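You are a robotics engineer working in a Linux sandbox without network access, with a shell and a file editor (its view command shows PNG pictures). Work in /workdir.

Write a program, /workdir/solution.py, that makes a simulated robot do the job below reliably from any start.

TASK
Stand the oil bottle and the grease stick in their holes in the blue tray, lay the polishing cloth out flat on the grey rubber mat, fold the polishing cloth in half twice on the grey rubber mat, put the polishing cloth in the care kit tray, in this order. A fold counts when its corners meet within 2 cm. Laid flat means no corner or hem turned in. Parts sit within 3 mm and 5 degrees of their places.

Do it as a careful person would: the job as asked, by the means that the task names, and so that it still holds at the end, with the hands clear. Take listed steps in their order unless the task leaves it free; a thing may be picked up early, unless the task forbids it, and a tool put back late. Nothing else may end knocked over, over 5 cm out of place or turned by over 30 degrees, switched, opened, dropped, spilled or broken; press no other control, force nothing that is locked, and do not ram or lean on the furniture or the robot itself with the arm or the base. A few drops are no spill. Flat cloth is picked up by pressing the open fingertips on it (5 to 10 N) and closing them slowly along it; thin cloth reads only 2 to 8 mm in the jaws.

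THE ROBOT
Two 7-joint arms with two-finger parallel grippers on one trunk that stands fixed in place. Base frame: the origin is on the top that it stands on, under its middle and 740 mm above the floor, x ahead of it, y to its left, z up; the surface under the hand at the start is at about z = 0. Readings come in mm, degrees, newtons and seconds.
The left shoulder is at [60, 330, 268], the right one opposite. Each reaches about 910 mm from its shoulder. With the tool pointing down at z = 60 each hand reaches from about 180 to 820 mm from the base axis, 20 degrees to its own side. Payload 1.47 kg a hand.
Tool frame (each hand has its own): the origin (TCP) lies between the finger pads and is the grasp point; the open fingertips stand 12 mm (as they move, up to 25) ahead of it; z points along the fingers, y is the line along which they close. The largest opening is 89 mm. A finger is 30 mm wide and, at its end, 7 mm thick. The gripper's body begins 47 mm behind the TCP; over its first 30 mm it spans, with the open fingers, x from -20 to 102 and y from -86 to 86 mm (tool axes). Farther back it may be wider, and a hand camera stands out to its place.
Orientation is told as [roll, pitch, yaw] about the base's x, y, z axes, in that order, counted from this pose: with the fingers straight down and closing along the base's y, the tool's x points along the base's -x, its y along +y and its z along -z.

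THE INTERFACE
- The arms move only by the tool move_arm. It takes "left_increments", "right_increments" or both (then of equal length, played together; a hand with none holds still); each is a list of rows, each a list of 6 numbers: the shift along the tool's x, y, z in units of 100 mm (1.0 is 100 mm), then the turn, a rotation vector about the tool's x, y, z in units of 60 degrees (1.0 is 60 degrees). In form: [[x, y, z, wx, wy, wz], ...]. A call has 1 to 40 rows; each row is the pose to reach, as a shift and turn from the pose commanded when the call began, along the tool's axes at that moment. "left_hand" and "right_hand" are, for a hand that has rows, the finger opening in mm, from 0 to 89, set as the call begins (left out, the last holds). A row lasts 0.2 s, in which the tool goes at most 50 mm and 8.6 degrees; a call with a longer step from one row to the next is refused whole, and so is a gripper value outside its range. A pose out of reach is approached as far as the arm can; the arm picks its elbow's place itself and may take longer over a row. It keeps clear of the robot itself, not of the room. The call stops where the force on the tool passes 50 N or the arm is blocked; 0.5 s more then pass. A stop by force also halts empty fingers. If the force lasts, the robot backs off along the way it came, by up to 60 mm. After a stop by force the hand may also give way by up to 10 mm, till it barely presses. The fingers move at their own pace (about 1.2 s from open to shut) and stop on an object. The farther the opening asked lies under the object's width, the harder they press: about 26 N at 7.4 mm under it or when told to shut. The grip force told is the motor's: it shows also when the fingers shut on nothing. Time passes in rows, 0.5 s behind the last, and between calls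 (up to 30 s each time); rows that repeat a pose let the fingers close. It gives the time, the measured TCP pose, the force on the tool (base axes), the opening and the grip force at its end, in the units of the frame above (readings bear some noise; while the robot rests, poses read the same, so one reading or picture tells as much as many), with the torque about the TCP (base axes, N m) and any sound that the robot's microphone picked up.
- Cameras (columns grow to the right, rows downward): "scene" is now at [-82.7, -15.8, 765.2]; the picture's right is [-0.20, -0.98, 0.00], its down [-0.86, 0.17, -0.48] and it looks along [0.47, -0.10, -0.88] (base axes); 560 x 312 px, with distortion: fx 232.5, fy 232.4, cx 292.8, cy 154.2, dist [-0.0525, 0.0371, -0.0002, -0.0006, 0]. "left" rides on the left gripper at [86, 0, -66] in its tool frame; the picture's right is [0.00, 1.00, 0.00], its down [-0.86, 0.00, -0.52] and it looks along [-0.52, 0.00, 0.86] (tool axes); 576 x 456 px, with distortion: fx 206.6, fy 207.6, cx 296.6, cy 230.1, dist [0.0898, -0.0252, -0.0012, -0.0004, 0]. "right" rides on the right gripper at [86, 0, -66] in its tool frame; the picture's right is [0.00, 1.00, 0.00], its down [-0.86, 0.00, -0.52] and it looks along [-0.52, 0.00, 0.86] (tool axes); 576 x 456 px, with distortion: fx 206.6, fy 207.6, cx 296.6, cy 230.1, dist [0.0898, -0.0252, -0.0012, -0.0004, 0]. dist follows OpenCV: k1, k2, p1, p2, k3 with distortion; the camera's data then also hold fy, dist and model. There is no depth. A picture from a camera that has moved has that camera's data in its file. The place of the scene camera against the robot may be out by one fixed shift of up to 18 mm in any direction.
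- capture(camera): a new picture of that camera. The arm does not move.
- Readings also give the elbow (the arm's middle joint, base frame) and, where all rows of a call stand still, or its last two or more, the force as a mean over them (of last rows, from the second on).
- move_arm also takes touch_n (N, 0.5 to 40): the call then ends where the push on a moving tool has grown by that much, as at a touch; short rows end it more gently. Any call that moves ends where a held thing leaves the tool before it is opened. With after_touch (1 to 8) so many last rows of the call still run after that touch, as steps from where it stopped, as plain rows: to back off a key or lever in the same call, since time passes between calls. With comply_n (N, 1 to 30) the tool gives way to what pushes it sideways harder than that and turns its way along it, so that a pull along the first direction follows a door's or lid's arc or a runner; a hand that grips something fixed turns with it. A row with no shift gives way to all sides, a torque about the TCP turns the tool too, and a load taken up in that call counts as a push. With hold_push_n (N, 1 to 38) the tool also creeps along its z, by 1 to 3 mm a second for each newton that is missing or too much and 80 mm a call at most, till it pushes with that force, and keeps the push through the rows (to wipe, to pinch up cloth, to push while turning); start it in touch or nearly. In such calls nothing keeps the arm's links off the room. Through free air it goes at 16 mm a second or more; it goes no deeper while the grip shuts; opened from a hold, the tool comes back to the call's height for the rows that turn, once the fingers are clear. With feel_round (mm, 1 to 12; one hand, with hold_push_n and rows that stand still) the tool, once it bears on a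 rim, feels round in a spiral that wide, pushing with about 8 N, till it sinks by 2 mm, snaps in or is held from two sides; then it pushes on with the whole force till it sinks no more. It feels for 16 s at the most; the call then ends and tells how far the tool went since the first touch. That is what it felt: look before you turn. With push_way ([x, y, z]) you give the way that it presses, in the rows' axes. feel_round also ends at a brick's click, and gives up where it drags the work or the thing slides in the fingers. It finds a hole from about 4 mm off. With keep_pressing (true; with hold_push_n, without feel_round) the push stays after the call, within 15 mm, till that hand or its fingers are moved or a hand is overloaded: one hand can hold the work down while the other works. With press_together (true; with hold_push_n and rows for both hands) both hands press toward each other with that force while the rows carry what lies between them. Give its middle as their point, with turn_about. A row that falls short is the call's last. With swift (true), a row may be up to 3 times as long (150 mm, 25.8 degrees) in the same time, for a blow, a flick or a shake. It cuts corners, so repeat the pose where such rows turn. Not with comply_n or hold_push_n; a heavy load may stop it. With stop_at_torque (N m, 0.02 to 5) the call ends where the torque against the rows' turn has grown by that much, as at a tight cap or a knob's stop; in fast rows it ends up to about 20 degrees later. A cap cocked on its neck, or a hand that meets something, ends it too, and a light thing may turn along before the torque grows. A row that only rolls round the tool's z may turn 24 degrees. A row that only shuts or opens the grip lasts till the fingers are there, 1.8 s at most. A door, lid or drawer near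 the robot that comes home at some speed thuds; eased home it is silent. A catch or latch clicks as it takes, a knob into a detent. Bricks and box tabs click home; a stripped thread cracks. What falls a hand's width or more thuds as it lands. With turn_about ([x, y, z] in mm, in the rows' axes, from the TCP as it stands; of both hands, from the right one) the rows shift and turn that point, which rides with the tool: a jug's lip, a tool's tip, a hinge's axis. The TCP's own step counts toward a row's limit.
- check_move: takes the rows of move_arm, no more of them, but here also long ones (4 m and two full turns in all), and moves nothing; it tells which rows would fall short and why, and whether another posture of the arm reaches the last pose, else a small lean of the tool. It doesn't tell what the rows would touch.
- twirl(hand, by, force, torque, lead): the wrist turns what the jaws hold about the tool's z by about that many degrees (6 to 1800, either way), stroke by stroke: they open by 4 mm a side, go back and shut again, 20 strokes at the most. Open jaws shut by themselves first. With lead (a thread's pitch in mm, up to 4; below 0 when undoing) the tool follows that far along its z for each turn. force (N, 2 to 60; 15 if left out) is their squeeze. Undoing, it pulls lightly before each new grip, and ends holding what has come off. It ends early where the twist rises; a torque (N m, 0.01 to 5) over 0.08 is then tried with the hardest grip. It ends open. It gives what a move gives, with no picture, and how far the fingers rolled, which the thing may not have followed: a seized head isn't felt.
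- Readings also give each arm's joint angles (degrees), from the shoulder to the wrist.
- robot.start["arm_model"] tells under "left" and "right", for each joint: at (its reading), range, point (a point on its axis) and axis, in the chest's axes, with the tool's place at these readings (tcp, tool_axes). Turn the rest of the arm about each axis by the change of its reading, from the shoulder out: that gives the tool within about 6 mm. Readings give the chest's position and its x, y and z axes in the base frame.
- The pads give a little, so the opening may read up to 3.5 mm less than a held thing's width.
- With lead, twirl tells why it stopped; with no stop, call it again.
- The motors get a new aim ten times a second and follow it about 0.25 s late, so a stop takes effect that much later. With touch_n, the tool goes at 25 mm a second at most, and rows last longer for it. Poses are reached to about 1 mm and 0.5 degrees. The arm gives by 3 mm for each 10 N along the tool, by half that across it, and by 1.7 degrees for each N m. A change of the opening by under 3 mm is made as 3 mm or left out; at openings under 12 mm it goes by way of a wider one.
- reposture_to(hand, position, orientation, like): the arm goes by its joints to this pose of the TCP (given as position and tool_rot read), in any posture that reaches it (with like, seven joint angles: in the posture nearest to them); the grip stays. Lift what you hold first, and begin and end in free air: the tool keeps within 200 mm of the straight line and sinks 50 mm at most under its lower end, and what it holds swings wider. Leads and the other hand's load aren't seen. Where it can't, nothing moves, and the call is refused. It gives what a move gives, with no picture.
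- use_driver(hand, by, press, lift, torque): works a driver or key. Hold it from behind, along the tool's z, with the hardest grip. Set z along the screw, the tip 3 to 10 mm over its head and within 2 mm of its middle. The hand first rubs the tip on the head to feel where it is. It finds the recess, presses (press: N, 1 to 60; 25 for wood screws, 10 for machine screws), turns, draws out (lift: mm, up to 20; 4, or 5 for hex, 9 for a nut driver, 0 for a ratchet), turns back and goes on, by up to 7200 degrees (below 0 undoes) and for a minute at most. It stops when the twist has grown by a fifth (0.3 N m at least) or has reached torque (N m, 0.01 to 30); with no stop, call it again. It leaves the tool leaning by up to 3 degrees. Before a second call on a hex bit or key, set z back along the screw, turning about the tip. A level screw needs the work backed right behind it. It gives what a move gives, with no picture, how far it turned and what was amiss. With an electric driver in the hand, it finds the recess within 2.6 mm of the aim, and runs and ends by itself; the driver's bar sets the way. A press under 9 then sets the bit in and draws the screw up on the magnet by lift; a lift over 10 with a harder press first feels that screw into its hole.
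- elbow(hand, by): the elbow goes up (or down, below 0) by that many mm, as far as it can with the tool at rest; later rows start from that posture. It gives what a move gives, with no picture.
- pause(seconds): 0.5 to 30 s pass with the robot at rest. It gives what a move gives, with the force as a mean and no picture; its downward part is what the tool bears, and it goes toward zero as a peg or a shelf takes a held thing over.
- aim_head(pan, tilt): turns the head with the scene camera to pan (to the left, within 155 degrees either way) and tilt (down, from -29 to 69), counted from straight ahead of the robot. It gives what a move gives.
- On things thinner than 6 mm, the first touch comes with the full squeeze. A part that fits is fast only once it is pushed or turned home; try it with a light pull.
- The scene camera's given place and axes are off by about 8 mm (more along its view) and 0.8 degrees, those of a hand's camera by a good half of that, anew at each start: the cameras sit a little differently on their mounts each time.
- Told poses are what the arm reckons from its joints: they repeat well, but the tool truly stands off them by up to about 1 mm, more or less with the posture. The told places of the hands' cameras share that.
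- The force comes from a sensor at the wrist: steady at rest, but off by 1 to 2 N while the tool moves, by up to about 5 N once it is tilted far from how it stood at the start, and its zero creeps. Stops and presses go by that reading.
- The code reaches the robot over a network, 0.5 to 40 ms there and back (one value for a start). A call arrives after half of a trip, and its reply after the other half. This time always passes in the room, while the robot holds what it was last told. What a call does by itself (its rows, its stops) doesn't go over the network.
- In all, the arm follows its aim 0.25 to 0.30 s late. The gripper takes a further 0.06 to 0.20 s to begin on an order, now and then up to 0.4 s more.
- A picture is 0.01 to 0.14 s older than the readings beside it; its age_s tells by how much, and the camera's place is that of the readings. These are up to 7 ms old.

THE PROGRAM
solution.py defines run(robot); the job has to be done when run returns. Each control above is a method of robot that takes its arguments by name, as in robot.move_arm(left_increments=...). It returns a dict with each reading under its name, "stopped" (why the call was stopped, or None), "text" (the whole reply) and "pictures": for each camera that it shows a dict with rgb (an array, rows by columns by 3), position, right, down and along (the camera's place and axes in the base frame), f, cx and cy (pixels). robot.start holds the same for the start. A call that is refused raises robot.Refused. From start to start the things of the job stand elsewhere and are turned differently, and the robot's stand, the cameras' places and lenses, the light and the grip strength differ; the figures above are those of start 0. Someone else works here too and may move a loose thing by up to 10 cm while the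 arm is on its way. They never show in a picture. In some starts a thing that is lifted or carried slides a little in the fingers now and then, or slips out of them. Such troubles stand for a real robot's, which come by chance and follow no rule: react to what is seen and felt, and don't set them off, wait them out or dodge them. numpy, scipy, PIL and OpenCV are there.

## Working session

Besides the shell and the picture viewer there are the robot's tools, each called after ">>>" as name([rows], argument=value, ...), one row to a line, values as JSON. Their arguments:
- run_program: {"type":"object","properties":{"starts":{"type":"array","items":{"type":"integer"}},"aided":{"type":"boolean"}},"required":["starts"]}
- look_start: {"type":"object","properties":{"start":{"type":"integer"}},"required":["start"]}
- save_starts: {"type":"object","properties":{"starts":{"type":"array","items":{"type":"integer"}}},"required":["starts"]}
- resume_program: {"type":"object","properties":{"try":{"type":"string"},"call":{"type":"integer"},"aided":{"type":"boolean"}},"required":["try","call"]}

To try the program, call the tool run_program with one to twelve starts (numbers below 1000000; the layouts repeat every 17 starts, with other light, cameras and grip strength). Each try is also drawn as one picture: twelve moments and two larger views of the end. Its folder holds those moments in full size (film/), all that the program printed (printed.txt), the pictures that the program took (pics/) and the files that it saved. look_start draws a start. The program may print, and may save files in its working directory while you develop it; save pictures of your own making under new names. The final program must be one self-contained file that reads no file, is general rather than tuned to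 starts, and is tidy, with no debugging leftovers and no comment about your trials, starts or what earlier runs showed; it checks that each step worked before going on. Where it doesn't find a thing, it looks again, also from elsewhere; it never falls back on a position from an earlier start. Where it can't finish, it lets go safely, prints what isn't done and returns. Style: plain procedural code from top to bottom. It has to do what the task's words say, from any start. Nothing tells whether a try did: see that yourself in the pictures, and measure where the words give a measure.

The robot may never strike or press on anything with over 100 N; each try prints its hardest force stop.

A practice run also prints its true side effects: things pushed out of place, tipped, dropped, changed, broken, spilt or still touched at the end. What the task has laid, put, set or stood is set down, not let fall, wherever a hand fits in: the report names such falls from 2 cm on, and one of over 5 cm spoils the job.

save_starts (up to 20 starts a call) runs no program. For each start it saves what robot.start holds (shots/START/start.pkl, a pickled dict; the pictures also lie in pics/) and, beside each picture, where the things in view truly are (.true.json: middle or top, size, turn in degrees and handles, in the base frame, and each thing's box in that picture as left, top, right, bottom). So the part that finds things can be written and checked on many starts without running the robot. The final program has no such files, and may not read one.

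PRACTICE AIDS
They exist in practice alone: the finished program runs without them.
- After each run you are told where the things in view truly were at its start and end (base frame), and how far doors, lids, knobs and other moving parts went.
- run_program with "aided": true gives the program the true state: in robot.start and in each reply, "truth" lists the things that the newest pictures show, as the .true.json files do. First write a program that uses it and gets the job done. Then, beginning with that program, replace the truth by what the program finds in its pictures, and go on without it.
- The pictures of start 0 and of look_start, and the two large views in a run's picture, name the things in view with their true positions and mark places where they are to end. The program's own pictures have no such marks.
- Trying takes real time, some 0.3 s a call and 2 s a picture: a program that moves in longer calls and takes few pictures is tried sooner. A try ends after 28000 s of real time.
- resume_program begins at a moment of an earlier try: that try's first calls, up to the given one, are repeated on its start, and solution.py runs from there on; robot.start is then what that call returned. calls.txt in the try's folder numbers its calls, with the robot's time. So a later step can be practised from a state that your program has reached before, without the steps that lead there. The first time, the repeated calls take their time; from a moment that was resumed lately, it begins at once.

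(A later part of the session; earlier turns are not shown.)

```bash
cd /workdir; cat src/p4_fold.py src/p5_run.py; cat dev/klib.py; cat dev/res.py; cat dev/hooks.py; cat dev/build.sh
```

```text
# ---------------------------------------------------------------- folding the cloth

def folded_corners(size):
    """The corners of the cloth, which has to lie as a rectangle of this size."""
    picture, outline = find_cloth()
    tips = corners_of(picture, outline)
    corners = tips and np.array([tip["place"] for tip in tips])
    if tips is None or np.abs(np.sort(sides_of(corners)) - np.repeat(size, 2)).max() > 22:
        G["folds"] = None
        raise RuntimeError("the cloth does not lie as it should")
    return corners


def plan_fold(corners, width, slant):
    """The grips on a hem of this width, and where the folded cloth's hems are to lie: side, middle and facing."""
    plans = []
    for ends in zip(corners, np.roll(corners, -1, 0)):
        if abs(length(ends[1] - ends[0]) - width) > 40:
            continue
        side = side_of(ends)
        for facing, middle in itertools.product(range(-60, 61, 15), grid(G["mat"][0], 80, 40).reshape(-1, 2)):
            body, across = side * way(facing), way(facing + 90)
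            margin = -beyond_mat([middle + a * CLOTH / 4 * body + b * width / 2 * across for a in (-1, 1) for b in (-1, 1)]).max()
            if margin > 5:
                hem = middle - CLOTH / 4 * body
                cost, grips = plan_hem(ends, slant, way_along(FOLD_OUT[::4] + FOLD_BACK[-1:], hem, body), facing)
                cost += max(40 - margin, 0) + length(middle - G["mat"][0]) / 20
                if width > 0.75 * CLOTH:
                    cost += 60 * (length(np.mean(ends, 0) - G["creased"]) > 100)
                    cost += min(hem_cost([at(middle + a * 125 * across, MAT_Z)], wrap(2 * facing + 180) / 2, 130) for a in (-1, 1))
                plans.append((cost, grips, side, hem, facing))
    return min(plans, key=lambda plan: plan[0])[1:]


def lower_corner(hand, guess, outward):
    ground = grid(guess, 85, 1)
    yellow = np.uint8((colour(capture(hand), "yellow", at(ground, MAT_Z + LAYER)) > 0.5) & (beyond_mat(ground) < 10))
    points = ground[cv2.morphologyEx(yellow, cv2.MORPH_OPEN, np.ones((3, 3), np.uint8)) > 0]
    if len(points) < 500:
        raise RuntimeError("a lower corner of the cloth was not seen")
    return farthest(points, outward)


def fold(layers, slant):
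    """Lift one hem until the cloth hangs, lay its lower half down, and bring the hem back over the lower corners."""
    width = CLOTH / layers
    grips, side, hem, facing = plan_fold(folded_corners((width, CLOTH)), width, slant)
    pinch(grips, layers)
    G["folds"] = None
    facing_before = hem_between(*map(fingertips, HANDS))[1]
    lift_hem(side * way(facing_before), 318, 2)
    body = side * way(facing)
    carry_hem(way_along(FOLD_OUT[:1], hem, body), facing, rest=3)
    carry_hem(way_along(FOLD_OUT[1:], hem, body), facing, rest=1)
    outward = {hand: SIDE[hand] * way(facing + 90) for hand in HANDS}
    lower = {hand: lower_corner(hand, hem + width / 2 * outward[hand], unit(outward[hand] - body)) for hand in HANDS}
    _, facing, _ = hem_between(*lower.values())
    middle, facing_now, _ = hem_between(*map(fingertips, HANDS))
    loose = [hand for hand in HANDS if layers == 1 or SIDE[hand] * way(facing_before + 90) @ G["loose"] > 0]
    hem = np.mean([lower[hand] - local(grip_now(hand, layers)[0], middle[:2], facing_now) @ [way(facing), way(facing + 90)]
                   for hand in loose], 0)
    body = side * way(facing)
    carry_hem(way_along(FOLD_BACK, hem, body), facing, rest=1)
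    set_free(HANDS, layers)
    G["cloth"] = hem + CLOTH / 6 * body
    G["loose"] = -body if layers == 1 else way(bearing(G["loose"]) + facing - facing_before) - body
    G["folds"] = layers


# ---------------------------------------------------------------- putting the cloth in the tray

def stow_cloth():
    """Take all four corners together, and trail the folded cloth into the bay along a diagonal."""
    find_tray()
    corners = folded_corners((CLOTH / 2, CLOTH / 2))
    corner = corners[np.argmax(corners @ G["loose"])]
    inward = unit(corners.mean(0) - corner)
    middle, angle = G["tray"]
    bay = middle + BAY_OFFSET * way(angle)

    def course(choice):
        body, flip = way(angle + choice[0]), choice[1]
        tips = [at(corner + 45 * inward, MAT_Z), at(corner + 100 * inward, 320), *way_along(INTO_BAY, bay, body)]
        return tips, np.r_[[bearing(inward)] * 2, [bearing(body)] * len(INTO_BAY)] + flip

    def cost(choice):
        tips, yaws = course(choice)
        return (yaw_cost("left", tips, yaws) + max(strain("left", tip) for tip in tips[2:]) + strain("left", tips[-1])
                + abs(wrap(yaws[-1] - yaws[0])) / 30)
    choice = min(itertools.product((45, 135, 225, 315), (90, 270)), key=cost)
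    tips, yaws = course(choice)
    pinch({"left": (corner, inward, yaws[0])}, 4)
    G["folds"] = None
    poses = poses_along("left", [tips[0] + at(10 * inward, 50), *tips[1:]], yaws)
    move({"left": poses[:3]}, step=35, rest=3)
    move({"left": poses[3:]}, step=20, rest=2)
    set_free(["left"], 4, (40, 50))
    G["cloth"] = bay


# ---------------------------------------------------------------- the job

def begin(robot):
    cameras = HANDS + ("scene",)
    G.update({"robot": robot, "reading": robot.start, "holding": {}, "stowed": {}, "tray": None, "hole end": None,
              "cloth": None, "inward": {}, "folds": None, "creased": np.zeros(2), "dice": np.random.default_rng(0),
              "mount": {c: np.zeros(6) for c in cameras}, "gain": {c: np.ones(3) for c in cameras},
              "shoulder": {h: np.add(robot.start["chest position"], robot.start["arm_model"][h]["point"][1]) for h in HANDS}})


def see_to_cloth():
    """Go on from as many folds as the cloth is known to have."""
    if G["folds"] is None:
        flatten()
    if G["folds"] == 0:
        fold(1, 45)
    if G["folds"] == 1:
        fold(2, 25)
    stow_cloth()


def worked(tries, step, *arguments):
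    for _ in range(tries):
        try:
            step(*arguments)
            return True
        except RuntimeError as trouble:
            print("Trouble:", trouble)
            let_go()
    return False


def run(robot):
    begin(robot)
    steps = [("finding the mat", 3, find_mat), *(("standing the %s in its hole" % name, 6, stow_part, name) for name in PARTS),
             ("flattening, folding and stowing the cloth", 8, see_to_cloth)]
    for k, (_, *step) in enumerate(steps):
        if not worked(*step):
            print("Not done:", "; ".join(step[0] for step in steps[k:]))
            break
    worked(2, travel, {})
def nose_pose(hand, grip, d, gap, z, pitch0=0):
    corner, inward, yaw = grip
    spot = corner + d * inward
    pitched = (tool(yaw) @ turn((0, pitch, 0)) for pitch in sorted(range(-32, 33, 4), key=abs))
    R = min(pitched, key=lambda R: overreach(hand, at(spot, MAT_Z + TIP), R))
    R = leaning(inward, pitch0) @ R
    return at(spot, z) - tips_ahead(gap) * R[:, 2], R
def nose(grips, d, gaps, push=6):
    travel({h: nose_pose(h, g, d, gaps[0], 70) for h, g in grips.items()}, grip=gaps[0], rest=1, exact=False)
    move({h: [nose_pose(h, g, d, gaps[0], z) for z in (24, 9)] for h, g in grips.items()}, step=25)
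    stay(grips, 5, hold_push_n=push)
    for before, gap in itertools.pairwise(gaps):
        z = {h: fingertips(h)[2] + TIP - tips_ahead(before) for h in grips}
        play({h: [nose_pose(h, g, d, o, z[h]) for o in ((before + gap) / 2, gap)] for h, g in grips.items()}, gap, hold_push_n=push)
def index_of(corner):
    return int(np.argmin(length(true_corners()[:, :2] - corner)))
def state(grips, idx):
    c = true_corners()
    return " ".join("%s(%3.0f %3.0f z%2.0f)" % (h[0], *local(c[idx[h], :2], g[0], bearing(g[1])), c[idx[h], 2]) for h, g in grips.items()) + " top %d" % D["truth"]["polishing cloth"]["top_z"]
def gaps_now(grips): return [reading(h, "finger_gap") for h in grips]
def true_grip(hand, near, turned=0):
    c = true_corners()[:, :2]; k = int(np.argmin(length(c - near)))
    inward = unit(unit(c[(k + 1) % 4] - c[k]) + unit(c[k - 1] - c[k]))
    return (c[k], inward, best_yaw(hand, [at(c[k], 0)], [bearing(inward) + turned]))
def all_state(o, ang):
    c = true_corners()
    return " ".join("(%3.0f %3.0f z%2.0f)" % (*local(p[:2], o, ang), p[2]) for p in c if length(p[:2] - o) < 90)
def report(tag, targets):
    print("@  ", tag, " | ".join(h[0] + " " + all_state(t[0], bearing(t[1])) for h, t in targets.items()), "top", D["truth"]["polishing cloth"]["top_z"])
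def flip(layers, targets, lean=0, end_z=5):
    """targets: hand -> (corner, inward)"""
    depth = PINCHES[layers][0] - 1.5
    paths, grips = {}, {}
    top = MAT_Z + 2 * layers * LAYER
    for hand, (corner, inward) in targets.items():
        start, yaw = fingertips(hand)[:2], yaw_now(hand)
        end = corner + depth * inward
        turned = wrap(bearing(-inward) - yaw - G["inward"][hand])
        poses = []
        for t, z in ((0.04, 28), (0.25, 100), (0.5, 122), (0.75, 90), (0.93, 36), (1, top + end_z + 3 - MAT_Z)):
            poses.append(tip_pose(hand, at(start + t * (end - start), MAT_Z + z), yaw + t * turned))
        grips[hand] = (corner, inward, yaw + turned)
        paths[hand] = poses + [jaws_pose(hand, grips[hand], depth + 1.5, 3, top + end_z)]
    move(paths, step=30, rest=1, exact=False)
    return grips, top
def unroll(grips, layers, top, end_z=5, sweep=50):
    depth = PINCHES[layers][0]
    G["holding"].clear()
    play({h: [jaws_pose(h, g, depth, gap, top + end_z) for gap in (10, 22, 34, 45, 45)] for h, g in grips.items()}, 45)
    report("opened", grips)
    for h in grips: capture(h)
    move({h: [jaws_pose(h, g, depth - sweep, 45, top + end_z)] for h, g in grips.items()}, step=12, exact=False)
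    report("swept", grips)
    move({h: [shifted(h, 45 * UP)] for h in grips})
    report("lifted", grips)
    for h in grips: capture(h)
def pinch_true(grips, layers):
    depth, push = PINCHES[layers]
    gap = depth + 12
    travel({hand: jaws_pose(hand, grip, depth, gap, 90) for hand, grip in grips.items()}, grip=gap, rest=1, exact=False)
    press_and_slide(grips, depth, (gap, 38, 25, 14, 0), push, 6 + layers * LAYER, layers * LAYER)
    for hand, (_, inward, yaw) in grips.items():
        G["holding"][hand], G["inward"][hand] = 1.0, bearing(inward) - yaw
    print("@ pinched", gaps_now(grips)); report("pinch", grips)
def flip_grips(corners, targets, slant):
    """corners/targets: hand -> xy"""
    grips, goals = {}, {}
    for hand in HANDS:
        body = unit(targets[hand] - corners[hand]); outward = unit(corners[hand] - corners[OTHER[hand]])
        inward, back = way(slant) @ [body, -outward], way(slant) @ [-body, -outward]
        yaw = bearing(inward) + 90; turned = wrap(bearing(-back) - bearing(inward))
        tips = [at(corners[hand], 0), at(targets[hand], 0)]
        width = length(corners[hand] - corners[OTHER[hand]])
        yaw = min((yaw, yaw + 180), key=lambda y: yaw_cost(hand, tips, [y, y + turned]) + (way(y + turned / 2) @ outward > 0) * (20 + 5 * max(250 - width, 0)))
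        grips[hand], goals[hand] = (corners[hand], inward, yaw), (targets[hand], back)
    return grips, goals
def near_true(p):
    c = true_corners()[:, :2]; return c[np.argmin(length(c - p))]
def pairs():
    c = true_corners(); return "pairs " + " ".join("%.0f" % v for v in sorted(length(c[i] - c[j]) for i in range(4) for j in range(i))[:6])

def resume(robot):
    """rebuild G from the saved picture nearest before this moment"""
    import glob
    t, best = robot.start["t"], None
    for folder in FOLDERS:
        for f in sorted(glob.glob("/workdir/runs/%s/v*.pkl" % folder))[::-1]:
            d = pickle.load(open(f, "rb"))
            if abs(d["reading"]["t"] - t) < 0.25 and length(np.subtract(d["reading"]["left_position"], robot.start["left_position"])) < 2 \
               and length(np.subtract(d["reading"]["right_position"], robot.start["right_position"])) < 2:
                best = f; break
            if d["reading"]["t"] < t - 1: break
        if best: break
    print("@ resumed", best)
    G.update(d["G"]); G.update(robot=robot, reading=robot.start); D["truth"].update({k: v for k, v in d["all"].items() if k not in D["truth"]})
def true_corners():
    return np.array(D["truth"]["polishing cloth"]["own_corners"], float)

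# ================= dev hooks (not part of the final program) =================
import pickle, time, inspect, sys, traceback
np.set_printoptions(precision=1, suppress=True, linewidth=220, legacy="1.25")
_print, _log = print, open("log.txt", "w")
def print(*a, **k):
    _print(*a, file=_log, flush=True, **k)
    if a and str(a[0]).startswith(("END", "CRASH", "@")): _print(*[str(x)[-600:] for x in a])
D = {"n": 0, "T": time.time(), "truth": {}}
_SKIP = {"play", "move", "stay", "_w", "_move_arm", "_capture", "capture", "travel_together", "press_and_slide", "<module>", "run", "<lambda>", "<genexpr>", "<listcomp>"}
def _who(k=3):
    f, out = sys._getframe(1), []
    while f and len(out) < k:
        if f.f_code.co_name not in _SKIP and f.f_globals is globals(): out.append(f.f_code.co_name)
        f = f.f_back
    return out
def _note(r):
    for t in r.get("truth") or []: D["truth"][t["name"] + ("" if "centre" in t or t["name"] != "care kit tray" else " bay")] = t
def _cloth():
    t = D["truth"].get("polishing cloth")
    return "" if not t else "C %s top %d open %.2f" % (str(np.array(t["own_corners"]).astype(int).tolist()).replace(" ", ""), t["top_z"], t["lies_open"])
def _parts():
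    return " ".join("%s %s t%s" % (n[0], np.array(D["truth"][n]["centre"]).astype(int), D["truth"][n].get("tilt")) for n in ("rail oil bottle", "grease stick") if n in D["truth"])
def _fmt(v):
    if isinstance(v, dict): return "{" + ", ".join("%s: %s" % (k, _fmt(x)) for k, x in v.items()) + "}" if "rgb" not in v and "outline" not in v else "<>"
    if isinstance(v, (list, tuple)): return "(" + ", ".join(_fmt(x) for x in v[:10]) + ")"
    if isinstance(v, np.ndarray): return str(v) if v.size <= 8 else "<%s>" % (v.shape,)
    if isinstance(v, (float, np.floating)): return "%.2f" % v
    return str(v)
class _Robot:
    def __init__(s, r): s.r = r; s.start = r.start; s.Refused = r.Refused; _note(r.start)
    def __getattr__(s, k): return getattr(s.r, k)
    def move_arm(s, **kw):
        r = s.r.move_arm(**kw); _note(r)
        line = "  %.1f %s" % (r["t"], "<".join(_who(2)))
        for h in HANDS:
            if h + "_increments" in kw:
                line += " | %s %s %s F%s g%.1f/%.0f" % (h[0], np.array(r[h + "_position"]), np.array(r[h + "_tool_rot"]).round().astype(int), np.array(r[h + "_contact_force"]).round().astype(int), r[h + "_finger_gap"], r[h + "_grasp_force"])
        who = _who(9)
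        print(line, (r["stopped"] or "")[:90], _parts() if any("part" in w for w in who) else _cloth() if "travel" not in who else "")
        if "short" in r["text"] or "could not" in r["text"]: print("     TEXT", [l for l in r["text"].split("\n") if "short" in l or "could not" in l], r["left_joint angles"], r["right_joint angles"])
        return r
    def capture(s, camera):
        r = s.r.capture(camera=camera); _note(r); D["n"] += 1
        name = "v%03d_%s_%s" % (D["n"], camera[0], "-".join(w for w in _who(4) if w not in ("look_down", "search_pictures"))[:30])
        keep = {k: v for k, v in G.items() if k not in ("robot", "reading")}
        pickle.dump(dict(pic=r["pictures"][camera], cam=camera, truth=r.get("truth"), all=dict(D["truth"]), G=keep, reading={k: v for k, v in G["reading"].items() if k not in ("pictures", "arm_model")}), open(name + ".pkl", "wb"))
        print("  PIC", name)
        return r
def _trace(*names):
    for name in names:
        if name not in globals(): continue
        def make(f, name):
            def _w(*a, **k):
                T = time.process_time()
                try: out = f(*a, **k)
                except RuntimeError as e:
                    print("!!", name, "raised", e); raise
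                print(">>", name, _fmt(a), "->", _fmt(out), "(cpu %.1f, real %.0f)" % (time.process_time() - T, time.time() - D["T"]))
                return out
            return _w
        globals()[name] = make(globals()[name], name)
_run = run
def run(robot):
    try: _run(_Robot(robot))
    except SystemError: print("@ out of time")
    except Exception: print("CRASH", traceback.format_exc())
    print("END", _cloth(), _parts(), "real %.0f" % (time.time() - D["T"]))
_trace(*open_trace)
#!/bin/bash
# build.sh [extra.py]  -> dev solution with hooks
cd /workdir
cat src/p[0-9]*.py dev/trace.py dev/res.py $(for f in "$@"; do echo dev/$f; done) dev/hooks.py > solution.py
python3 -m py_compile solution.py && wc -l solution.py
```

```bash
cd /workdir; cat src/p1_sight.py
```

```text
# ---------------------------------------------------------------- pictures

def camera_frame(picture, mount):
    axes = picture["told_axes"]
    return picture["told_place"] + axes @ mount[:3], axes @ turn(mount[3:])


def prepared(shot, camera):
    """A picture with its camera's mount and colour cast corrected."""
    picture = dict(shot, camera=camera, told_place=np.array(shot["position"], float),
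                   told_axes=np.c_[shot["right"], shot["down"], shot["along"]])
    picture["place"], picture["axes"] = camera_frame(picture, G["mount"][camera])
    picture["rgb"] = shot["rgb"].astype(np.float32) * G["gain"][camera].astype(np.float32)
    k1, k2, _, _, k3 = shot["dist"]
    r2 = np.arange(1, 6, 0.05)
    picture["widest"] = r2[np.argmax(np.r_[1 + 3 * k1 * r2 + 5 * k2 * r2 ** 2 + 7 * k3 * r2 ** 3, 0][1:] < 0.2)]
    return picture


def capture(camera):
    return prepared(G["robot"].capture(camera=camera)["pictures"][camera], camera)


def project(picture, points):
    x, y, z = np.moveaxis((points - picture["place"]) @ picture["axes"], -1, 0)
    x, y = x / np.maximum(z, 1e-3), y / np.maximum(z, 1e-3)
    k1, k2, p1, p2, k3 = picture["dist"]
    seen = x * x + y * y < picture["widest"]
    r2 = np.minimum(x * x + y * y, picture["widest"])
    radial = 1 + r2 * (k1 + r2 * (k2 + r2 * k3))
    column = picture["f"] * (x * radial + 2 * p1 * x * y + p2 * (r2 + 2 * x * x)) + picture["cx"]
    row = picture["fy"] * (y * radial + p1 * (r2 + 2 * y * y) + 2 * p2 * x * y) + picture["cy"]
    return np.where(seen, [row, column], -1e4)


def ramp(value, low, high):
    return np.clip((value - low) / (high - low), 0, 1)


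def layer(picture, name):
    """How much each pixel has of a colour, 0 to 1, or its plain brightness."""
    if name not in picture:
        r, g, b = np.moveaxis(cv2.GaussianBlur(picture["rgb"], (0, 0), 0.6), -1, 0)
        total = r + g + b + 30
        plain = ramp((np.maximum(np.maximum(r, g), b) - np.minimum(np.minimum(r, g), b)) / total, 0.11, 0.07)
        picture.update(
            seen=np.ones_like(r), light=(r + g + b) / 3, redness=r,
            green=ramp((g - r) / total, 0.07, 0.12) * ramp((b - g) / total, 0.06, 0.03),
            grey=plain * ramp(g, 65, 85) * ramp(g, 215, 185),
            white=plain * ramp(g, 80, 120),
            black=ramp(g - r, 22, 12) * ramp(b - r, 25, 15) * ramp(np.maximum(r, g), 115, 85),
            red=ramp((r - g) / total, 0.12, 0.34),
            yellow=ramp((g - b) / total, 0.06, 0.19) * ramp((r - g) / total, 0.24, 0.17) * ramp(r - g, -12, 2),
            blue=ramp((b - r) / total, 0.25, 0.33) * ramp((g - r) / total, 0.10, 0.15) * ramp(b - g, 5, 20),
            sky=ramp((b - g) / total, 0.02, 0.06) * ramp(b, 55, 90)
            * ramp((b - r) / total, 0.06, 0.10) * ramp((b - r) / total, 0.33, 0.26))
    return picture[name]


def colour(picture, name, points):
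    return map_coordinates(layer(picture, name), project(picture, points), order=1)


def grid(middle, half, cell):
    steps = np.arange(-half, half + cell / 2, cell)
    return np.stack(np.meshgrid(middle[0] + steps, middle[1] + steps, indexing="ij"), -1)


def look_down(hand, target, height, turned=None):
    """Take a picture with the hand's camera from above a place."""
    if turned is None:
        now = yaw_and_lean(hand, *pose_of(hand))[0]
        turned = np.clip(wrist_turn(hand, target, now), 30, 330)
        turned = min(turned + np.arange(-180, 181, 30), key=lambda t: abs(t - turned) / 30 + 99 * (not 30 <= t <= 330)
                     + view_cost(hand, target, height, azimuth(hand, target) + SIDE[hand] * t))
    yaw = azimuth(hand, target) + SIDE[hand] * turned
    travel({hand: tip_pose(hand, view_tip(target, height, yaw), yaw)}, grip=89, exact=False)
    return capture(hand)


def view_tip(target, height, yaw):
    return at(target[:2] + (70 - 0.4 * height) * way(yaw), height)


def view_cost(hand, target, height, yaw):
    tip = view_tip(target, height, yaw)
    crowding = sum(max(260 - length(tip[:2] - 50 * way(yaw) - pose_of(h)[0][:2]), 0) for h in G["holding"])
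    return strain(hand, tip) / 3 + yaw_cost(hand, [tip], [yaw]) + crowding / 5


def survey():
    travel({})
    G["survey"] = capture("scene")
    return G["survey"]


def search_pictures(hands, first=None):
    """Pictures for a search: where the thing was last, from the head, then from all over the table."""
    if first is not None:
        yield look_down(min(hands, key=lambda hand: strain(hand, at(first, 280))), first, 280)
    yield survey()
    for angle, hand in itertools.product((-10, -45, 30), hands):
        yield look_down(hand, G["shoulder"][hand][:2] + 400 * way(SIDE[hand] * angle), 300)
    yield look_down("left", G["shoulder"]["left"][:2] + 620 * way(-5), 280)


def best_rectangle(picture, middle, half, z, size, bands, cell, angles):
    """The rectangle that best shows each colour in its band, which is counted outward from the edge."""
    ground = grid(middle, half, cell)
    maps = [colour(picture, name, at(ground, z)).astype(np.float32) for name, _, _ in bands]
    stamp = grid((0, 0), cell * np.ceil((length(size) / 2 + 30) / cell), cell)
    best = (-1, None, None)
    for angle in angles:
        outside = (np.abs(local(stamp, (0, 0), angle)) - np.divide(size, 2)).max(-1)
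        score = 0
        for image, (_, inner, outer) in zip(maps, bands):
            band = ramp(outside, inner - cell / 2, inner + cell / 2) * ramp(outside, outer + cell / 2, outer - cell / 2)
            score += cv2.filter2D(image, -1, np.float32(band / band.sum()), borderType=cv2.BORDER_CONSTANT)
        if score.max() / len(bands) > best[0]:
            best = (score.max() / len(bands), ground.reshape(-1, 2)[score.argmax()], float(angle))
    return best


# ---------------------------------------------------------------- the mat, and the cameras' mounts

def rough_mat(picture, middle, half):
    bands = [("grey", -400, -6), ("grey", -22, -6), ("green", 4, 16)]
    return best_rectangle(picture, middle, half, MAT_Z, MAT_SIZE, bands, 5, range(0, 180, 2))


def mat_edges(picture, middle, angle):
    """Sight lines, in camera axes, to points on the mat's edges, and the side each belongs to."""
    across = np.arange(-18, 18.1, 0.25)
    points, sides = [], []
    for side in range(4):
        out, along = way(angle + 90 * side), way(angle + 90 * side + 90)
        for s in np.linspace(-0.46, 0.46, 40) * MAT_SIZE[1 - side % 2]:
            line = at(middle + s * along + np.outer(MAT_SIZE[side % 2] / 2 + across, out), MAT_Z)
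            pixels = project(picture, line).T
            pixel = np.clip(36 / max(length(pixels[-1] - pixels[0]), 1e-3) / 0.25, 2, 14)
            slope = gaussian_filter1d(colour(picture, "redness", line), 0.7 * pixel, order=1)
            k = int(np.argmin(slope))
            inside, outside = k - int(3 * pixel), k + int(3 * pixel)
            if inside < 0 or outside >= len(line) or colour(picture, "seen", line).min() < 1:
                continue
            if colour(picture, "grey", line[[inside]]) > 0.8 and colour(picture, "green", line[[outside]]) > 0.8:
                points.append(line[k])
                sides.append(side)
    return unit((np.reshape(points, (-1, 3)) - picture["place"]) @ picture["axes"]), np.array(sides, int)


def fit_mat(pictures, middle, angle):
    """Fit the mat's place and the cameras' mounts together to the edges in several pictures."""
    cameras = sorted({picture["camera"] for picture in pictures})

    def mount(x, camera):
        return x[3 + 6 * cameras.index(camera):][:6]

    def misses(x):
        out = [mount(x, camera) / np.repeat([25, 1.5] if camera == "scene" else [6, 0.7], 3) for camera in cameras]
        for picture, (rays, sides) in zip(pictures, edges):
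            place, axes = camera_frame(picture, mount(x, picture["camera"]))
            rays = rays @ axes.T
            distance = (MAT_Z - place[2]) / rays[:, 2]
            hit = place[:2] + distance[:, None] * rays[:, :2]
            off = ((hit - x[:2]) * way(x[2] + 90 * sides).T).sum(1) - np.take(MAT_SIZE, sides % 2) / 2
            out.append(off * -rays[:, 2] * picture["f"] / distance / 0.5)
        return np.concatenate(out)

    x = np.r_[middle, angle, np.concatenate([G["mount"][camera] for camera in cameras])]
    for _ in range(3):
        for picture in pictures:
            picture["place"], picture["axes"] = camera_frame(picture, mount(x, picture["camera"]))
        edges = [mat_edges(picture, x[:2], x[2]) for picture in pictures]
        x = least_squares(misses, x, loss="soft_l1").x
    if sum(len(sides) for _, sides in edges) < 50 * len(cameras) or np.median(np.abs(misses(x))) > 1:
        raise RuntimeError("the mat's edges were not seen well")
    G["mount"].update({camera: mount(x, camera) for camera in cameras})
    G["mat"] = (x[:2], x[2])


def balance(picture, middle):
    """Take the mat's grey as the camera's measure of colour."""
    spots = at(grid(middle, 150, 15).reshape(-1, 2), MAT_Z)
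    pixels = project(picture, spots[colour(picture, "grey", spots) > 0.8]).round().astype(int)
    if pixels.shape[1] > 20:
        G["gain"][picture["camera"]] *= np.array([130, 135, 140]) / np.median(picture["rgb"][tuple(pixels)], 0)


def find_mat():
    for first in search_pictures(HANDS):
        score, first_middle, angle = rough_mat(first, (400, 100), 650)
        if score > 0.62:
            break
    else:
        raise RuntimeError("the mat was not found")
    pictures, middle = [], first_middle
    for hand in ("right", "left"):
        pictures.append(look_down(hand, middle, 310, 130))
        _, middle, angle = rough_mat(pictures[-1], middle, 330)
        balance(pictures[-1], middle)
        corners = [middle + a * 150 * way(angle) + b * 130 * way(angle + 90) for a in (-1, 1) for b in (-1, 1)]
        corners.sort(key=lambda corner: abs(length(corner - G["shoulder"][hand][:2]) - 460))
        pictures += [look_down(hand, corners[0], 210, 40), look_down(hand, corners[1], 130, 220)]
    if first["camera"] == "scene":
        balance(first, first_middle)
        G["mount"]["scene"][:3] += first["told_axes"].T @ at(middle - first_middle, 0)
        pictures.append(first)
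    fit_mat(pictures, middle, angle)


# ---------------------------------------------------------------- the tray

def fit_hole(picture, near, radius, reach):
    """The best round rim of this radius near a place, dark inside: its contrast and its middle."""
    spokes = way(np.arange(0, 360, 7.5)).T
    for half, cell in ((reach, 1.5), (1.5, 0.25)):
        middles = grid(near, half, cell).reshape(-1, 1, 2)
        inner, outer = (colour(picture, "light", at(middles + r * spokes, STRIP_Z)) for r in (radius - 1.2, radius + 2))
        contrast = np.sqrt(np.clip((outer - inner) / (outer + 5), 0, 0.6)).mean(1)
        contrast *= colour(picture, "black", at(middles + (radius + 3) * spokes, STRIP_Z)).mean(1) > 0.6
        near = middles[contrast.argmax(), 0]
    return contrast.max(), near


def fit_tray(picture, near):
    """The tray's middle and the direction from its hole strip to its bay, or None."""
    bands = [("blue", -5, 0), ("green", 4, 14)]
    _, middle, angle = best_rectangle(picture, near, 330, TRAY_Z, TRAY_SIZE, bands, 4, range(0, 180, 3))
    score, middle, angle = best_rectangle(picture, middle, 210, TRAY_Z, TRAY_SIZE, bands, 1.5, angle + np.arange(-3, 3.1))
    strip = grid((0, 0), 20, 5).reshape(-1, 2) * (1, 5)
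    ends = [at(middle - (STRIP_OFFSET + strip[:, :1]) * way(a) + strip[:, 1:] * way(a + 90), STRIP_Z)
            for a in (angle + 90, angle - 90)]
    dark = [colour(picture, "black", end).mean() for end in ends]
    return (middle, angle + (90, -90)[np.argmax(dark)]) if score > 0.5 and max(dark) > 0.25 else None


def tell_holes(picture, middle, angle):
    """Which end of the strip has which part's hole, told by their sizes, or None."""
    def contrasts(ends):
        return [fit_hole(picture, middle - STRIP_OFFSET * way(angle) + end * HOLE_OFFSET * way(angle + 90),
                         part["hole"], 9)[0] for end, part in zip(ends, PARTS.values())]
    ends = max(((1, -1), (-1, 1)), key=lambda ends: sum(contrasts(ends)))
    return dict(zip(PARTS, ends)) if min(contrasts(ends)) > 0.3 else None


def find_tray():
    bands = [("blue", -400, -5), ("green", 8, 25)]
    for picture in search_pictures(["left"], G["tray"] and G["tray"][0]):
        score, near, _ = best_rectangle(picture, G["shoulder"]["left"][:2] + (250, 0), 620, TRAY_Z / 2, TRAY_SIZE,
                                        bands, 6, range(0, 180, 6))
        if score > 0.45:
            if picture["camera"] == "scene" or length(picture["place"][:2] - near) > 200:
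                picture = look_down("left", near, 280)
            tray = fit_tray(picture, near)
            G["hole end"] = G["hole end"] or tray and tell_holes(picture, *tray)
            if tray and G["hole end"]:
                G["tray"], G["tray picture"] = tray, picture
                G["stowed"] = {name: hole_of(name) for name in G["stowed"]}
                return
    raise RuntimeError("the tray was not found")


def hole_of(name):
    middle, angle = G["tray"]
    return middle - STRIP_OFFSET * way(angle) + G["hole end"][name] * HOLE_OFFSET * way(angle + 90)


# ---------------------------------------------------------------- finding the bottle and the stick

def ground_height(points):
    height = np.where(beyond_mat(points) < 0, MAT_Z, 0.0)
    if G["tray"]:
        on_strip = local(points, *G["tray"])[..., 0] < -STRIP_OFFSET + 30
        height = np.where(beyond_tray(points) < 0, np.where(on_strip, STRIP_Z, TRAY_FLOOR), height)
    return height


def part_match(picture, part, foot, axis, lowest=0):
    """Draw the part over the picture: how well its colours agree, and how much table shows round it."""
    across = unit(np.cross(axis, (0.1, 0.2, 1.0)))
    spokes = way(np.arange(0, 360, 15)).T @ [across, np.cross(axis, across)]
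    level = (picture["place"] - foot) @ axis
    rings = sorted((ring for ring in part["outline"] if ring[2] > lowest), key=lambda ring: -abs(ring[0] + ring[2] - 2 * level))
    hulls = project(picture, np.array([np.r_[foot + max(z0, lowest) * axis + r0 * spokes, foot + z1 * axis + r1 * spokes]
                                       for z0, r0, z1, r1, _ in rings])).transpose(1, 2, 0)
    low, high = np.floor(hulls.min((0, 1))).astype(int), np.ceil(hulls.max((0, 1))).astype(int)
    margin = 3 + (high - low).min() // 4
    if (low < -margin).any() or (high >= np.add(picture["rgb"].shape[:2], margin)).any() or (high - low).max() > 330:
        return 0, 0
    low, high = np.maximum(low - margin, 0), np.minimum(high + margin, picture["rgb"].shape[:2])
    box = np.s_[low[0]:high[0], low[1]:high[1]]
    drawing = np.zeros((*(3 * (high - low)), 3), np.uint8)
    for hull, ring in zip(hulls, rings):
        corners = np.int32(((hull - low)[:, ::-1] * 3 + 1) * 16)
        cv2.fillConvexPoly(drawing, cv2.convexHull(corners), [255 * (c == ring[4]) for c in part["colours"]], shift=4)
    drawing = cv2.GaussianBlur(cv2.resize(drawing, tuple((high - low)[::-1]), interpolation=cv2.INTER_AREA) / 255, (0, 0), 0.7)
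    whole = drawing.sum(-1)
    around = (1 - whole) / (1 - whole).sum()
    agreement = []
    for k, name in enumerate(part["colours"]):
        drawn, shown = drawing[..., k], layer(picture, name)[box]
        if name in ("white", "black"):
            # These two count outside the drawing only where the ground has little of them.
            shown = shown * np.maximum(np.minimum(2 * whole, 1), 1 - 4 * (shown * around).sum())
        slack = 0.02 * whole.sum() + 4
        agreement.append((2 * (drawn * shown).sum() + slack) / ((drawn ** 2).sum() + (shown ** 2).sum() + slack))
    table = np.maximum(layer(picture, "green")[box], layer(picture, "grey")[box])
    return np.prod(agreement) ** (1 / len(agreement)), (table * around).sum()


def part_pose(part, x):
    """A foot and an axis: of a part standing at x, y, or lying there toward a third number's bearing."""
    if len(x) == 2:
        return at(x, ground_height(x)), UP
    axis = at(way(x[2]), 0)
    return at(x[:2], ground_height(x[:2]) + part["width"] / 2) - part["key height"] * axis, axis


def climb(quality, x):
    """The best quality near a first guess, and where it is."""
    simplex = np.vstack([x, x + np.diag([3, 3, 8][:len(x)])])
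    result = minimize(lambda x: -quality(x), x, method="Nelder-Mead",
                      options=dict(initial_simplex=simplex, xatol=0.1, fatol=0.01))
    return -result.fun, result.x


def fit_upright(picture, name, foot, lowest=0):
    """An upright part whose foot is at a known height: its quality of match and its place."""
    return climb(lambda x: part_match(picture, PARTS[name], at(x, foot[2]), UP, lowest)[0], foot[:2])


def sightings(picture, name, near=(400, 50), reach=700):
    """What may be the part, standing or lying, best first: each its quality of match, foot and axis."""
    part = PARTS[name]
    spots = grid(near, reach, 3)
    reachable = (spots[..., 0] > 30) & (np.minimum(*(length(spots - G["shoulder"][hand][:2]) for hand in HANDS)) < 820)
    found = []
    for lying in (False, True):
        height = part["width"] / 2 if lying else part["key height"]
        mask = reachable & (colour(picture, part["colours"][0], at(spots, ground_height(spots) + height)) > 0.5)
        _, _, stats, middles = cv2.connectedComponentsWithStats(np.uint8(mask))
        for middle in middles[(stats[:, 4] > 8) & (stats[:, 4] < 700)]:
            spot = spots[0, 0] + 3 * middle[::-1]
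            tries = [np.r_[spot, angle] for angle in range(0, 360, 20)] if lying else [spot]
            x = max(tries, key=lambda x: part_match(picture, part, *part_pose(part, x))[0])
            agreement, table = part_match(picture, part, *part_pose(part, x))
            if agreement > 0.3 and table > 0.3:
                quality, x = climb(lambda x: part_match(picture, part, *part_pose(part, x))[0] - 0.03 * lying, x)
                found.append((quality, *part_pose(part, x)))
    return sorted(found, key=lambda sighting: -sighting[0]) + [(0, None, None)]


def nearer_hand(place):
    return min(HANDS, key=lambda hand: strain(hand, at(place, 100)) + length(place[:2] - G["shoulder"][hand][:2]) / 10)


def find_part(name):
    """A part's foot and axis. What is not seen plainly gets a closer look."""
    looked_at = []
    for picture in search_pictures(("right", "left")):
        for quality, foot, axis in sightings(picture, name)[:3]:
            if 0.45 < quality < 0.88 and all(length(foot - place) > 60 for place in looked_at):
                looked_at.append(foot)
                hand = nearer_hand(foot)
                aside = foot[:2] + 100 * way(azimuth(hand, foot) - SIDE[hand] * 30)
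                quality, foot, axis = sightings(look_down(hand, aside, 190, 150), name, foot[:2], 130)[0]
            if quality >= 0.86:
                return foot, axis
    raise RuntimeError("the %s was not found" % name)


# ---------------------------------------------------------------- the cloth's outline

def cloth_outline(picture, near, half, z=MAT_Z + 1, cell=1.0):
    """The edge of the largest yellow patch, anticlockwise, with a point to each mm."""
    ground = grid(near, half, cell)
    yellow = cv2.GaussianBlur(colour(picture, "yellow", at(ground, z)), (0, 0), 0.8) > 0.5
    contours = cv2.findContours(np.uint8(yellow), cv2.RETR_EXTERNAL, cv2.CHAIN_APPROX_NONE)[0]
    contour = max(contours, key=cv2.contourArea, default=None)
    if contour is None or cv2.contourArea(contour) * cell ** 2 < 4000:
        return None
    points = ground[0, 0] + cell * contour[:, 0, ::-1]
    points = gaussian_filter1d(points[::1 if area(points) > 0 else -1], 1.5, axis=0, mode="wrap")
    run = np.r_[0, np.cumsum(length(np.roll(points, -1, 0) - points))]
    return np.stack([np.interp(np.arange(0, run[-1]), run, np.r_[x, x[0]]) for x in points.T], 1)


def area(outline):
    x, y = outline.T
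    return (x @ np.roll(y, -1) - y @ np.roll(x, -1)) / 2


def box_of(outline):
    """The corners, anticlockwise, of the smallest rectangle round an outline."""
    box = cv2.boxPoints(cv2.minAreaRect(np.float32(outline))).astype(float)
    return box[::1 if area(box) > 0 else -1]


def inward_of(outline, reach=12):
    along = unit(np.roll(outline, -reach, 0) - np.roll(outline, reach, 0))
    return along[:, ::-1] * (-1, 1)


def bends(outline):
    """How sharply the outline turns at each point; above zero at a tip."""
    before, after = outline - np.roll(outline, 30, 0), np.roll(outline, -30, 0) - outline
    return gaussian_filter1d(wrap(bearing(after.T) - bearing(before.T)), 2, mode="wrap")


def tips_of(picture, outline):
    """The outline's tips that are in plain view, in order. A tip's fault is how unlike a flat corner it looks."""
    outside = at(outline - 7 * inward_of(outline, 4), MAT_Z)
    free = sum(colour(picture, name, outside) for name in ("green", "grey"))
    bend = bends(outline)
    tips = []
    for k in np.flatnonzero((bend > 35) & (bend == maximum_filter1d(bend, 41, mode="wrap"))):
        runs = [(k + sign * np.arange(10, 60)) % len(outline) for sign in (1, -1)]
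        if min(free[run].mean() for run in runs) > 0.5:
            (a, along_a), (b, along_b) = lines = [line_through(outline[run]) for run in runs]
            meeting = a + np.linalg.lstsq(np.c_[along_a, -along_b], b - a, rcond=None)[0][0] * along_a
            blunt = length(meeting - outline[k])
            wavy = max(np.abs(local(outline[run], p, bearing(along))[:, 1]).max() for run, (p, along) in zip(runs, lines))
            tips.append({"index": k, "place": meeting if blunt < 15 else outline[k], "inward": unit(along_a + along_b),
                         "fault": blunt + 2 * wavy + 20 * abs(along_a @ along_b)})
    return tips


def line_through(points):
    along = np.linalg.svd(points - points.mean(0), full_matrices=False)[2][0]
    return points.mean(0), along * np.sign(along @ (points[-1] - points[0]))


def tip_near(picture, guess, inward, reach):
    """The cloth's tip nearest to a guess that points much the same way, or None."""
    outline = cloth_outline(picture, guess, reach + 110)
    tips = [] if outline is None else tips_of(picture, outline)
    places = [tip["place"] for tip in tips if length(tip["place"] - guess) < reach and tip["inward"] @ inward > 0.4]
    return min(places, key=lambda place: length(place - guess), default=None)


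def farthest(points, direction):
    """The point of a patch or an outline that lies farthest in a direction."""
    reach = points @ direction
    tip = points[reach > reach.max() - 3].mean(0)
    return tip + (reach.max() + 1 - tip @ direction) * direction


def look_at_cloth(hand, near, height=320):
    picture = look_down(hand, near, height)
    return picture, cloth_outline(picture, near, 420)


def find_cloth():
    """A picture from above the cloth's middle, and its outline there."""
    rough = (cloth_outline(picture, (380, 50), 650, 10, 3) for picture in search_pictures(HANDS))
    for near in itertools.chain([G["cloth"]], (None if o is None else box_of(o).mean(0) for o in rough)):
        for _ in range(0 if near is None else 3):
            picture, outline = look_at_cloth(nearer_hand(near), near)
            if outline is None:
                break
            G["cloth"] = box_of(outline).mean(0)
            if length(G["cloth"] - near) < 40:
                return picture, outline
            near = G["cloth"]
    raise RuntimeError("the cloth was not found")
```

```bash
cd /workdir; cat dev/an1.py; python3 dev/an1.py 2 runs/051_start* 2>&1 | cut -c1-260; which gcc g++ cc clang; python3 -c "import mujoco" ; python3 -c "import numba"
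```

```text
# fold breakdown from logs
import re,sys,glob,json,numpy as np
def way(a): return np.array([np.cos(np.radians(a)),np.sin(np.radians(a))])
def C(l):
    m=re.search(r'C (\[\[.*?\]\])',l); return np.array(json.loads(m.group(1)),float) if m else None
def hands(l): return {h:np.array(p.split(),float) for h,p in re.findall(r'\| ([lr]) \[([^\]]*)\]',l)}
for d in sys.argv[2:]:
    L=open(d+'/log.txt').read().split('\n')
    for i,l in enumerate(L):
        if not l.startswith('>> fold (%s'%sys.argv[1]): continue
        j=max(k for k in range(i) if L[k].startswith('>> plan_fold'))
        seg=L[j:i]; txt=' '.join(seg[:5]); m=re.search(r'\}, (-?1), \[([^\]]*)\], (-?\d+)\)',txt); side,f=int(m.group(1)),int(m.group(3))
        B=np.c_[side*way(f),way(f+90)]
        lc=[k for k,x in enumerate(seg) if x.startswith('>> lower_corner')]
        seen=[np.array(re.search(r'-> \[([^\]]*)\]',seg[k]).group(1).split(),float) for k in lc]
        out=[x for x in seg[:lc[0]] if 'carry_hem' in x][-1]; c=C(out)
        pin=[x for x in seg if 'move_arm<pinch' in x][-1]; cp=C(pin); hp=hands(pin)
        back=[x for x in seg[lc[1]:] if 'carry_hem' in x][-1]; rel=[x for x in seg if 'release' in x][-1]; fin=[x for x in seg if 'move_arm<smooth' in x][-1]
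        low=np.argsort(c[:,2])[:2]; top=np.argsort(c[:,2])[2:]
        print(d[5:],'side',side,'f',f, 'gaps',re.findall(r' g([\d.]+)/',out))
        loc=lambda p,o: '(%4.0f %4.0f z%2.0f)'%(*((p[:2]-o[:2])@B),p[2] if len(p)>2 else 0)
        if sys.argv[1]=='1':
            for n,h in enumerate('lr'):
                lo=low[np.argmin(np.linalg.norm(c[low,:2]-seen[n],axis=1))]; hb=hands(back)[h]; t=top[np.argmin(np.linalg.norm(C(back)[top,:2]-hb[:2],axis=1))]
                print('   ',h,'tipz in pinch %2d'%cp[t,2],'| lower true',loc(c[lo],seen[n]),'end',loc(C(fin)[lo],seen[n]),'| hand',loc(hb,seen[n]),'top rel',loc(C(rel)[t],seen[n]),'end',loc(C(fin)[t],seen[n]))
        else:
            n=np.argmin([np.linalg.norm(c[low,:2].mean(0)-s) for s in seen]); o=seen[n]; hb=hands(back)['lr'[n]]
            c0=C([x for x in seg if 'move_arm<pinch' in x][0]); 
            print('    before: held pair d %.0f, low pair d %.0f; in pinch z'%(np.linalg.norm(np.diff(c0[top],axis=0)),np.linalg.norm(np.diff(c0[low],axis=0))),cp[top,2],'held d %.0f'%np.linalg.norm(np.diff(c[top],axis=0)),'lr'[n],'hand',loc(hb,o))
            print('    lower',*[loc(c[k],o) for k in low],'end',*[loc(C(fin)[k],o) for k in low]); print('    top  ',*[loc(C(rel)[k],o) for k in top],'end',*[loc(C(fin)[k],o) for k in top])
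051_start0 side 1 f 15 gaps ['2.9', '3.6']
    before: held pair d 22, low pair d 22; in pinch z [20. 33.] held d 23 l hand (  41  -14 z53)
    lower (   7    1 z 4) (   3    5 z 9) end (   6    1 z 4) (   3    5 z 5)
    top   (  -2  -22 z18) (  15  -21 z43) end (  -8  -22 z12) (  -8   -7 z18)
051_start1 side 1 f 15 gaps ['2.7', '3.6']
    before: held pair d 26, low pair d 6; in pinch z [ 4. 11.] held d 22 r hand (  35   25 z53)
    lower (  -5    2 z 4) (  11   -5 z 9) end (  -7    2 z 4) (  10   -6 z 5)
    top   (  13   24 z 7) (  21    9 z41) end (  11   22 z 7) (  -6   -1 z 6)
051_start10 side 1 f 15 gaps ['3.7', '11.1']
    before: held pair d 26, low pair d 34; in pinch z [ 3. 19.] held d 21 l hand (  35  -27 z53)
    lower (   4    2 z 6) ( -29  -96 z14) end (   4    2 z 4) ( -29  -96 z14)
    top   (   9   -6 z 6) (  35  -19 z 9) end (   2    6 z 6) (  40  -16 z 8)
051_start11 side 1 f 15 gaps ['3.3', '2.9']
    before: held pair d 20, low pair d 8; in pinch z [26. 33.] held d 28 l hand (  42  -10 z53)
    lower (  13    9 z 4) (   8    6 z11) end (  14   11 z 4) (   9    7 z 9)
    top   (   5  -30 z27) (  22  -17 z44) end (  -6  -24 z16) (  -4   -4 z19)
051_start4 side 1 f 15 gaps ['3.2', '2.9']
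    before: held pair d 33, low pair d 3; in pinch z [ 4. 20.] held d 18 l hand (  38  -22 z54)
    lower (  -0    1 z 5) ( -13  -30 z12) end (  -0    1 z 4) ( -21  -32 z 4)
    top   (  15   -7 z 8) (  16  -19 z41) end (   2   -4 z 6) (  -4   -8 z 4)
051_start5 side 1 f 15 gaps ['12.3', '2.5']
    before: held pair d 6, low pair d 16; in pinch z [4. 6.] held d 108 l hand (  36  -24 z54)
    lower (   5    3 z 9) ( -54 -258 z13) end (   5    3 z 8) ( -53 -257 z12)
    top   ( 125  -92 z 5) (  14   -1 z 9) end ( 124  -92 z 5) (  10    4 z10)
051_start6 side 1 f 15 gaps ['3.1', '2.8']
    before: held pair d 6, low pair d 12; in pinch z [20. 22.] held d 23 l hand (  35  -26 z52)
    lower ( -21  -45 z 4) (   2    3 z 9) end ( -25  -45 z 7) (   3    3 z 7)
    top   (  11  -22 z48) (  23   -8 z38) end (  -9   -2 z 4) (  10    5 z 8)
051_start8 side 1 f 15 gaps ['2.8', '3.2']
    before: held pair d 16, low pair d 10; in pinch z [7. 4.] held d 24 l hand (  37  -22 z53)
    lower ( -13  -27 z 6) (  13    8 z15) end (  -8  -22 z 4) (  21   13 z10)
    top   (  20  -10 z39) (   5  -24 z16) end (  -2   -3 z 4) (   3  -28 z 6)
051_start9 side 1 f 15 gaps ['2.9', '3.9']
    before: held pair d 8, low pair d 20; in pinch z [ 8. 11.] held d 6 l hand (  37  -23 z53)
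    lower ( -14  -40 z 4) (   5    3 z10) end ( -15  -38 z 4) (   5    3 z 8)
    top   (  17  -16 z30) (  16  -17 z48) end (   0   -7 z 7) (  -3  -13 z 4)which: no gcc in (/usr/local/sbin:/usr/local/bin:/usr/sbin:/usr/bin:/sbin:/bin)
which: no g++ in (/usr/local/sbin:/usr/local/bin:/usr/sbin:/usr/bin:/sbin:/bin)
which: no cc in (/usr/local/sbin:/usr/local/bin:/usr/sbin:/usr/bin:/sbin:/bin)
which: no clang in (/usr/local/sbin:/usr/local/bin:/usr/sbin:/usr/bin:/sbin:/bin)
Traceback (most recent call last):
  File "<string>", line 1, in <module>
    import numba
ModuleNotFoundError: No module named 'numba'
```

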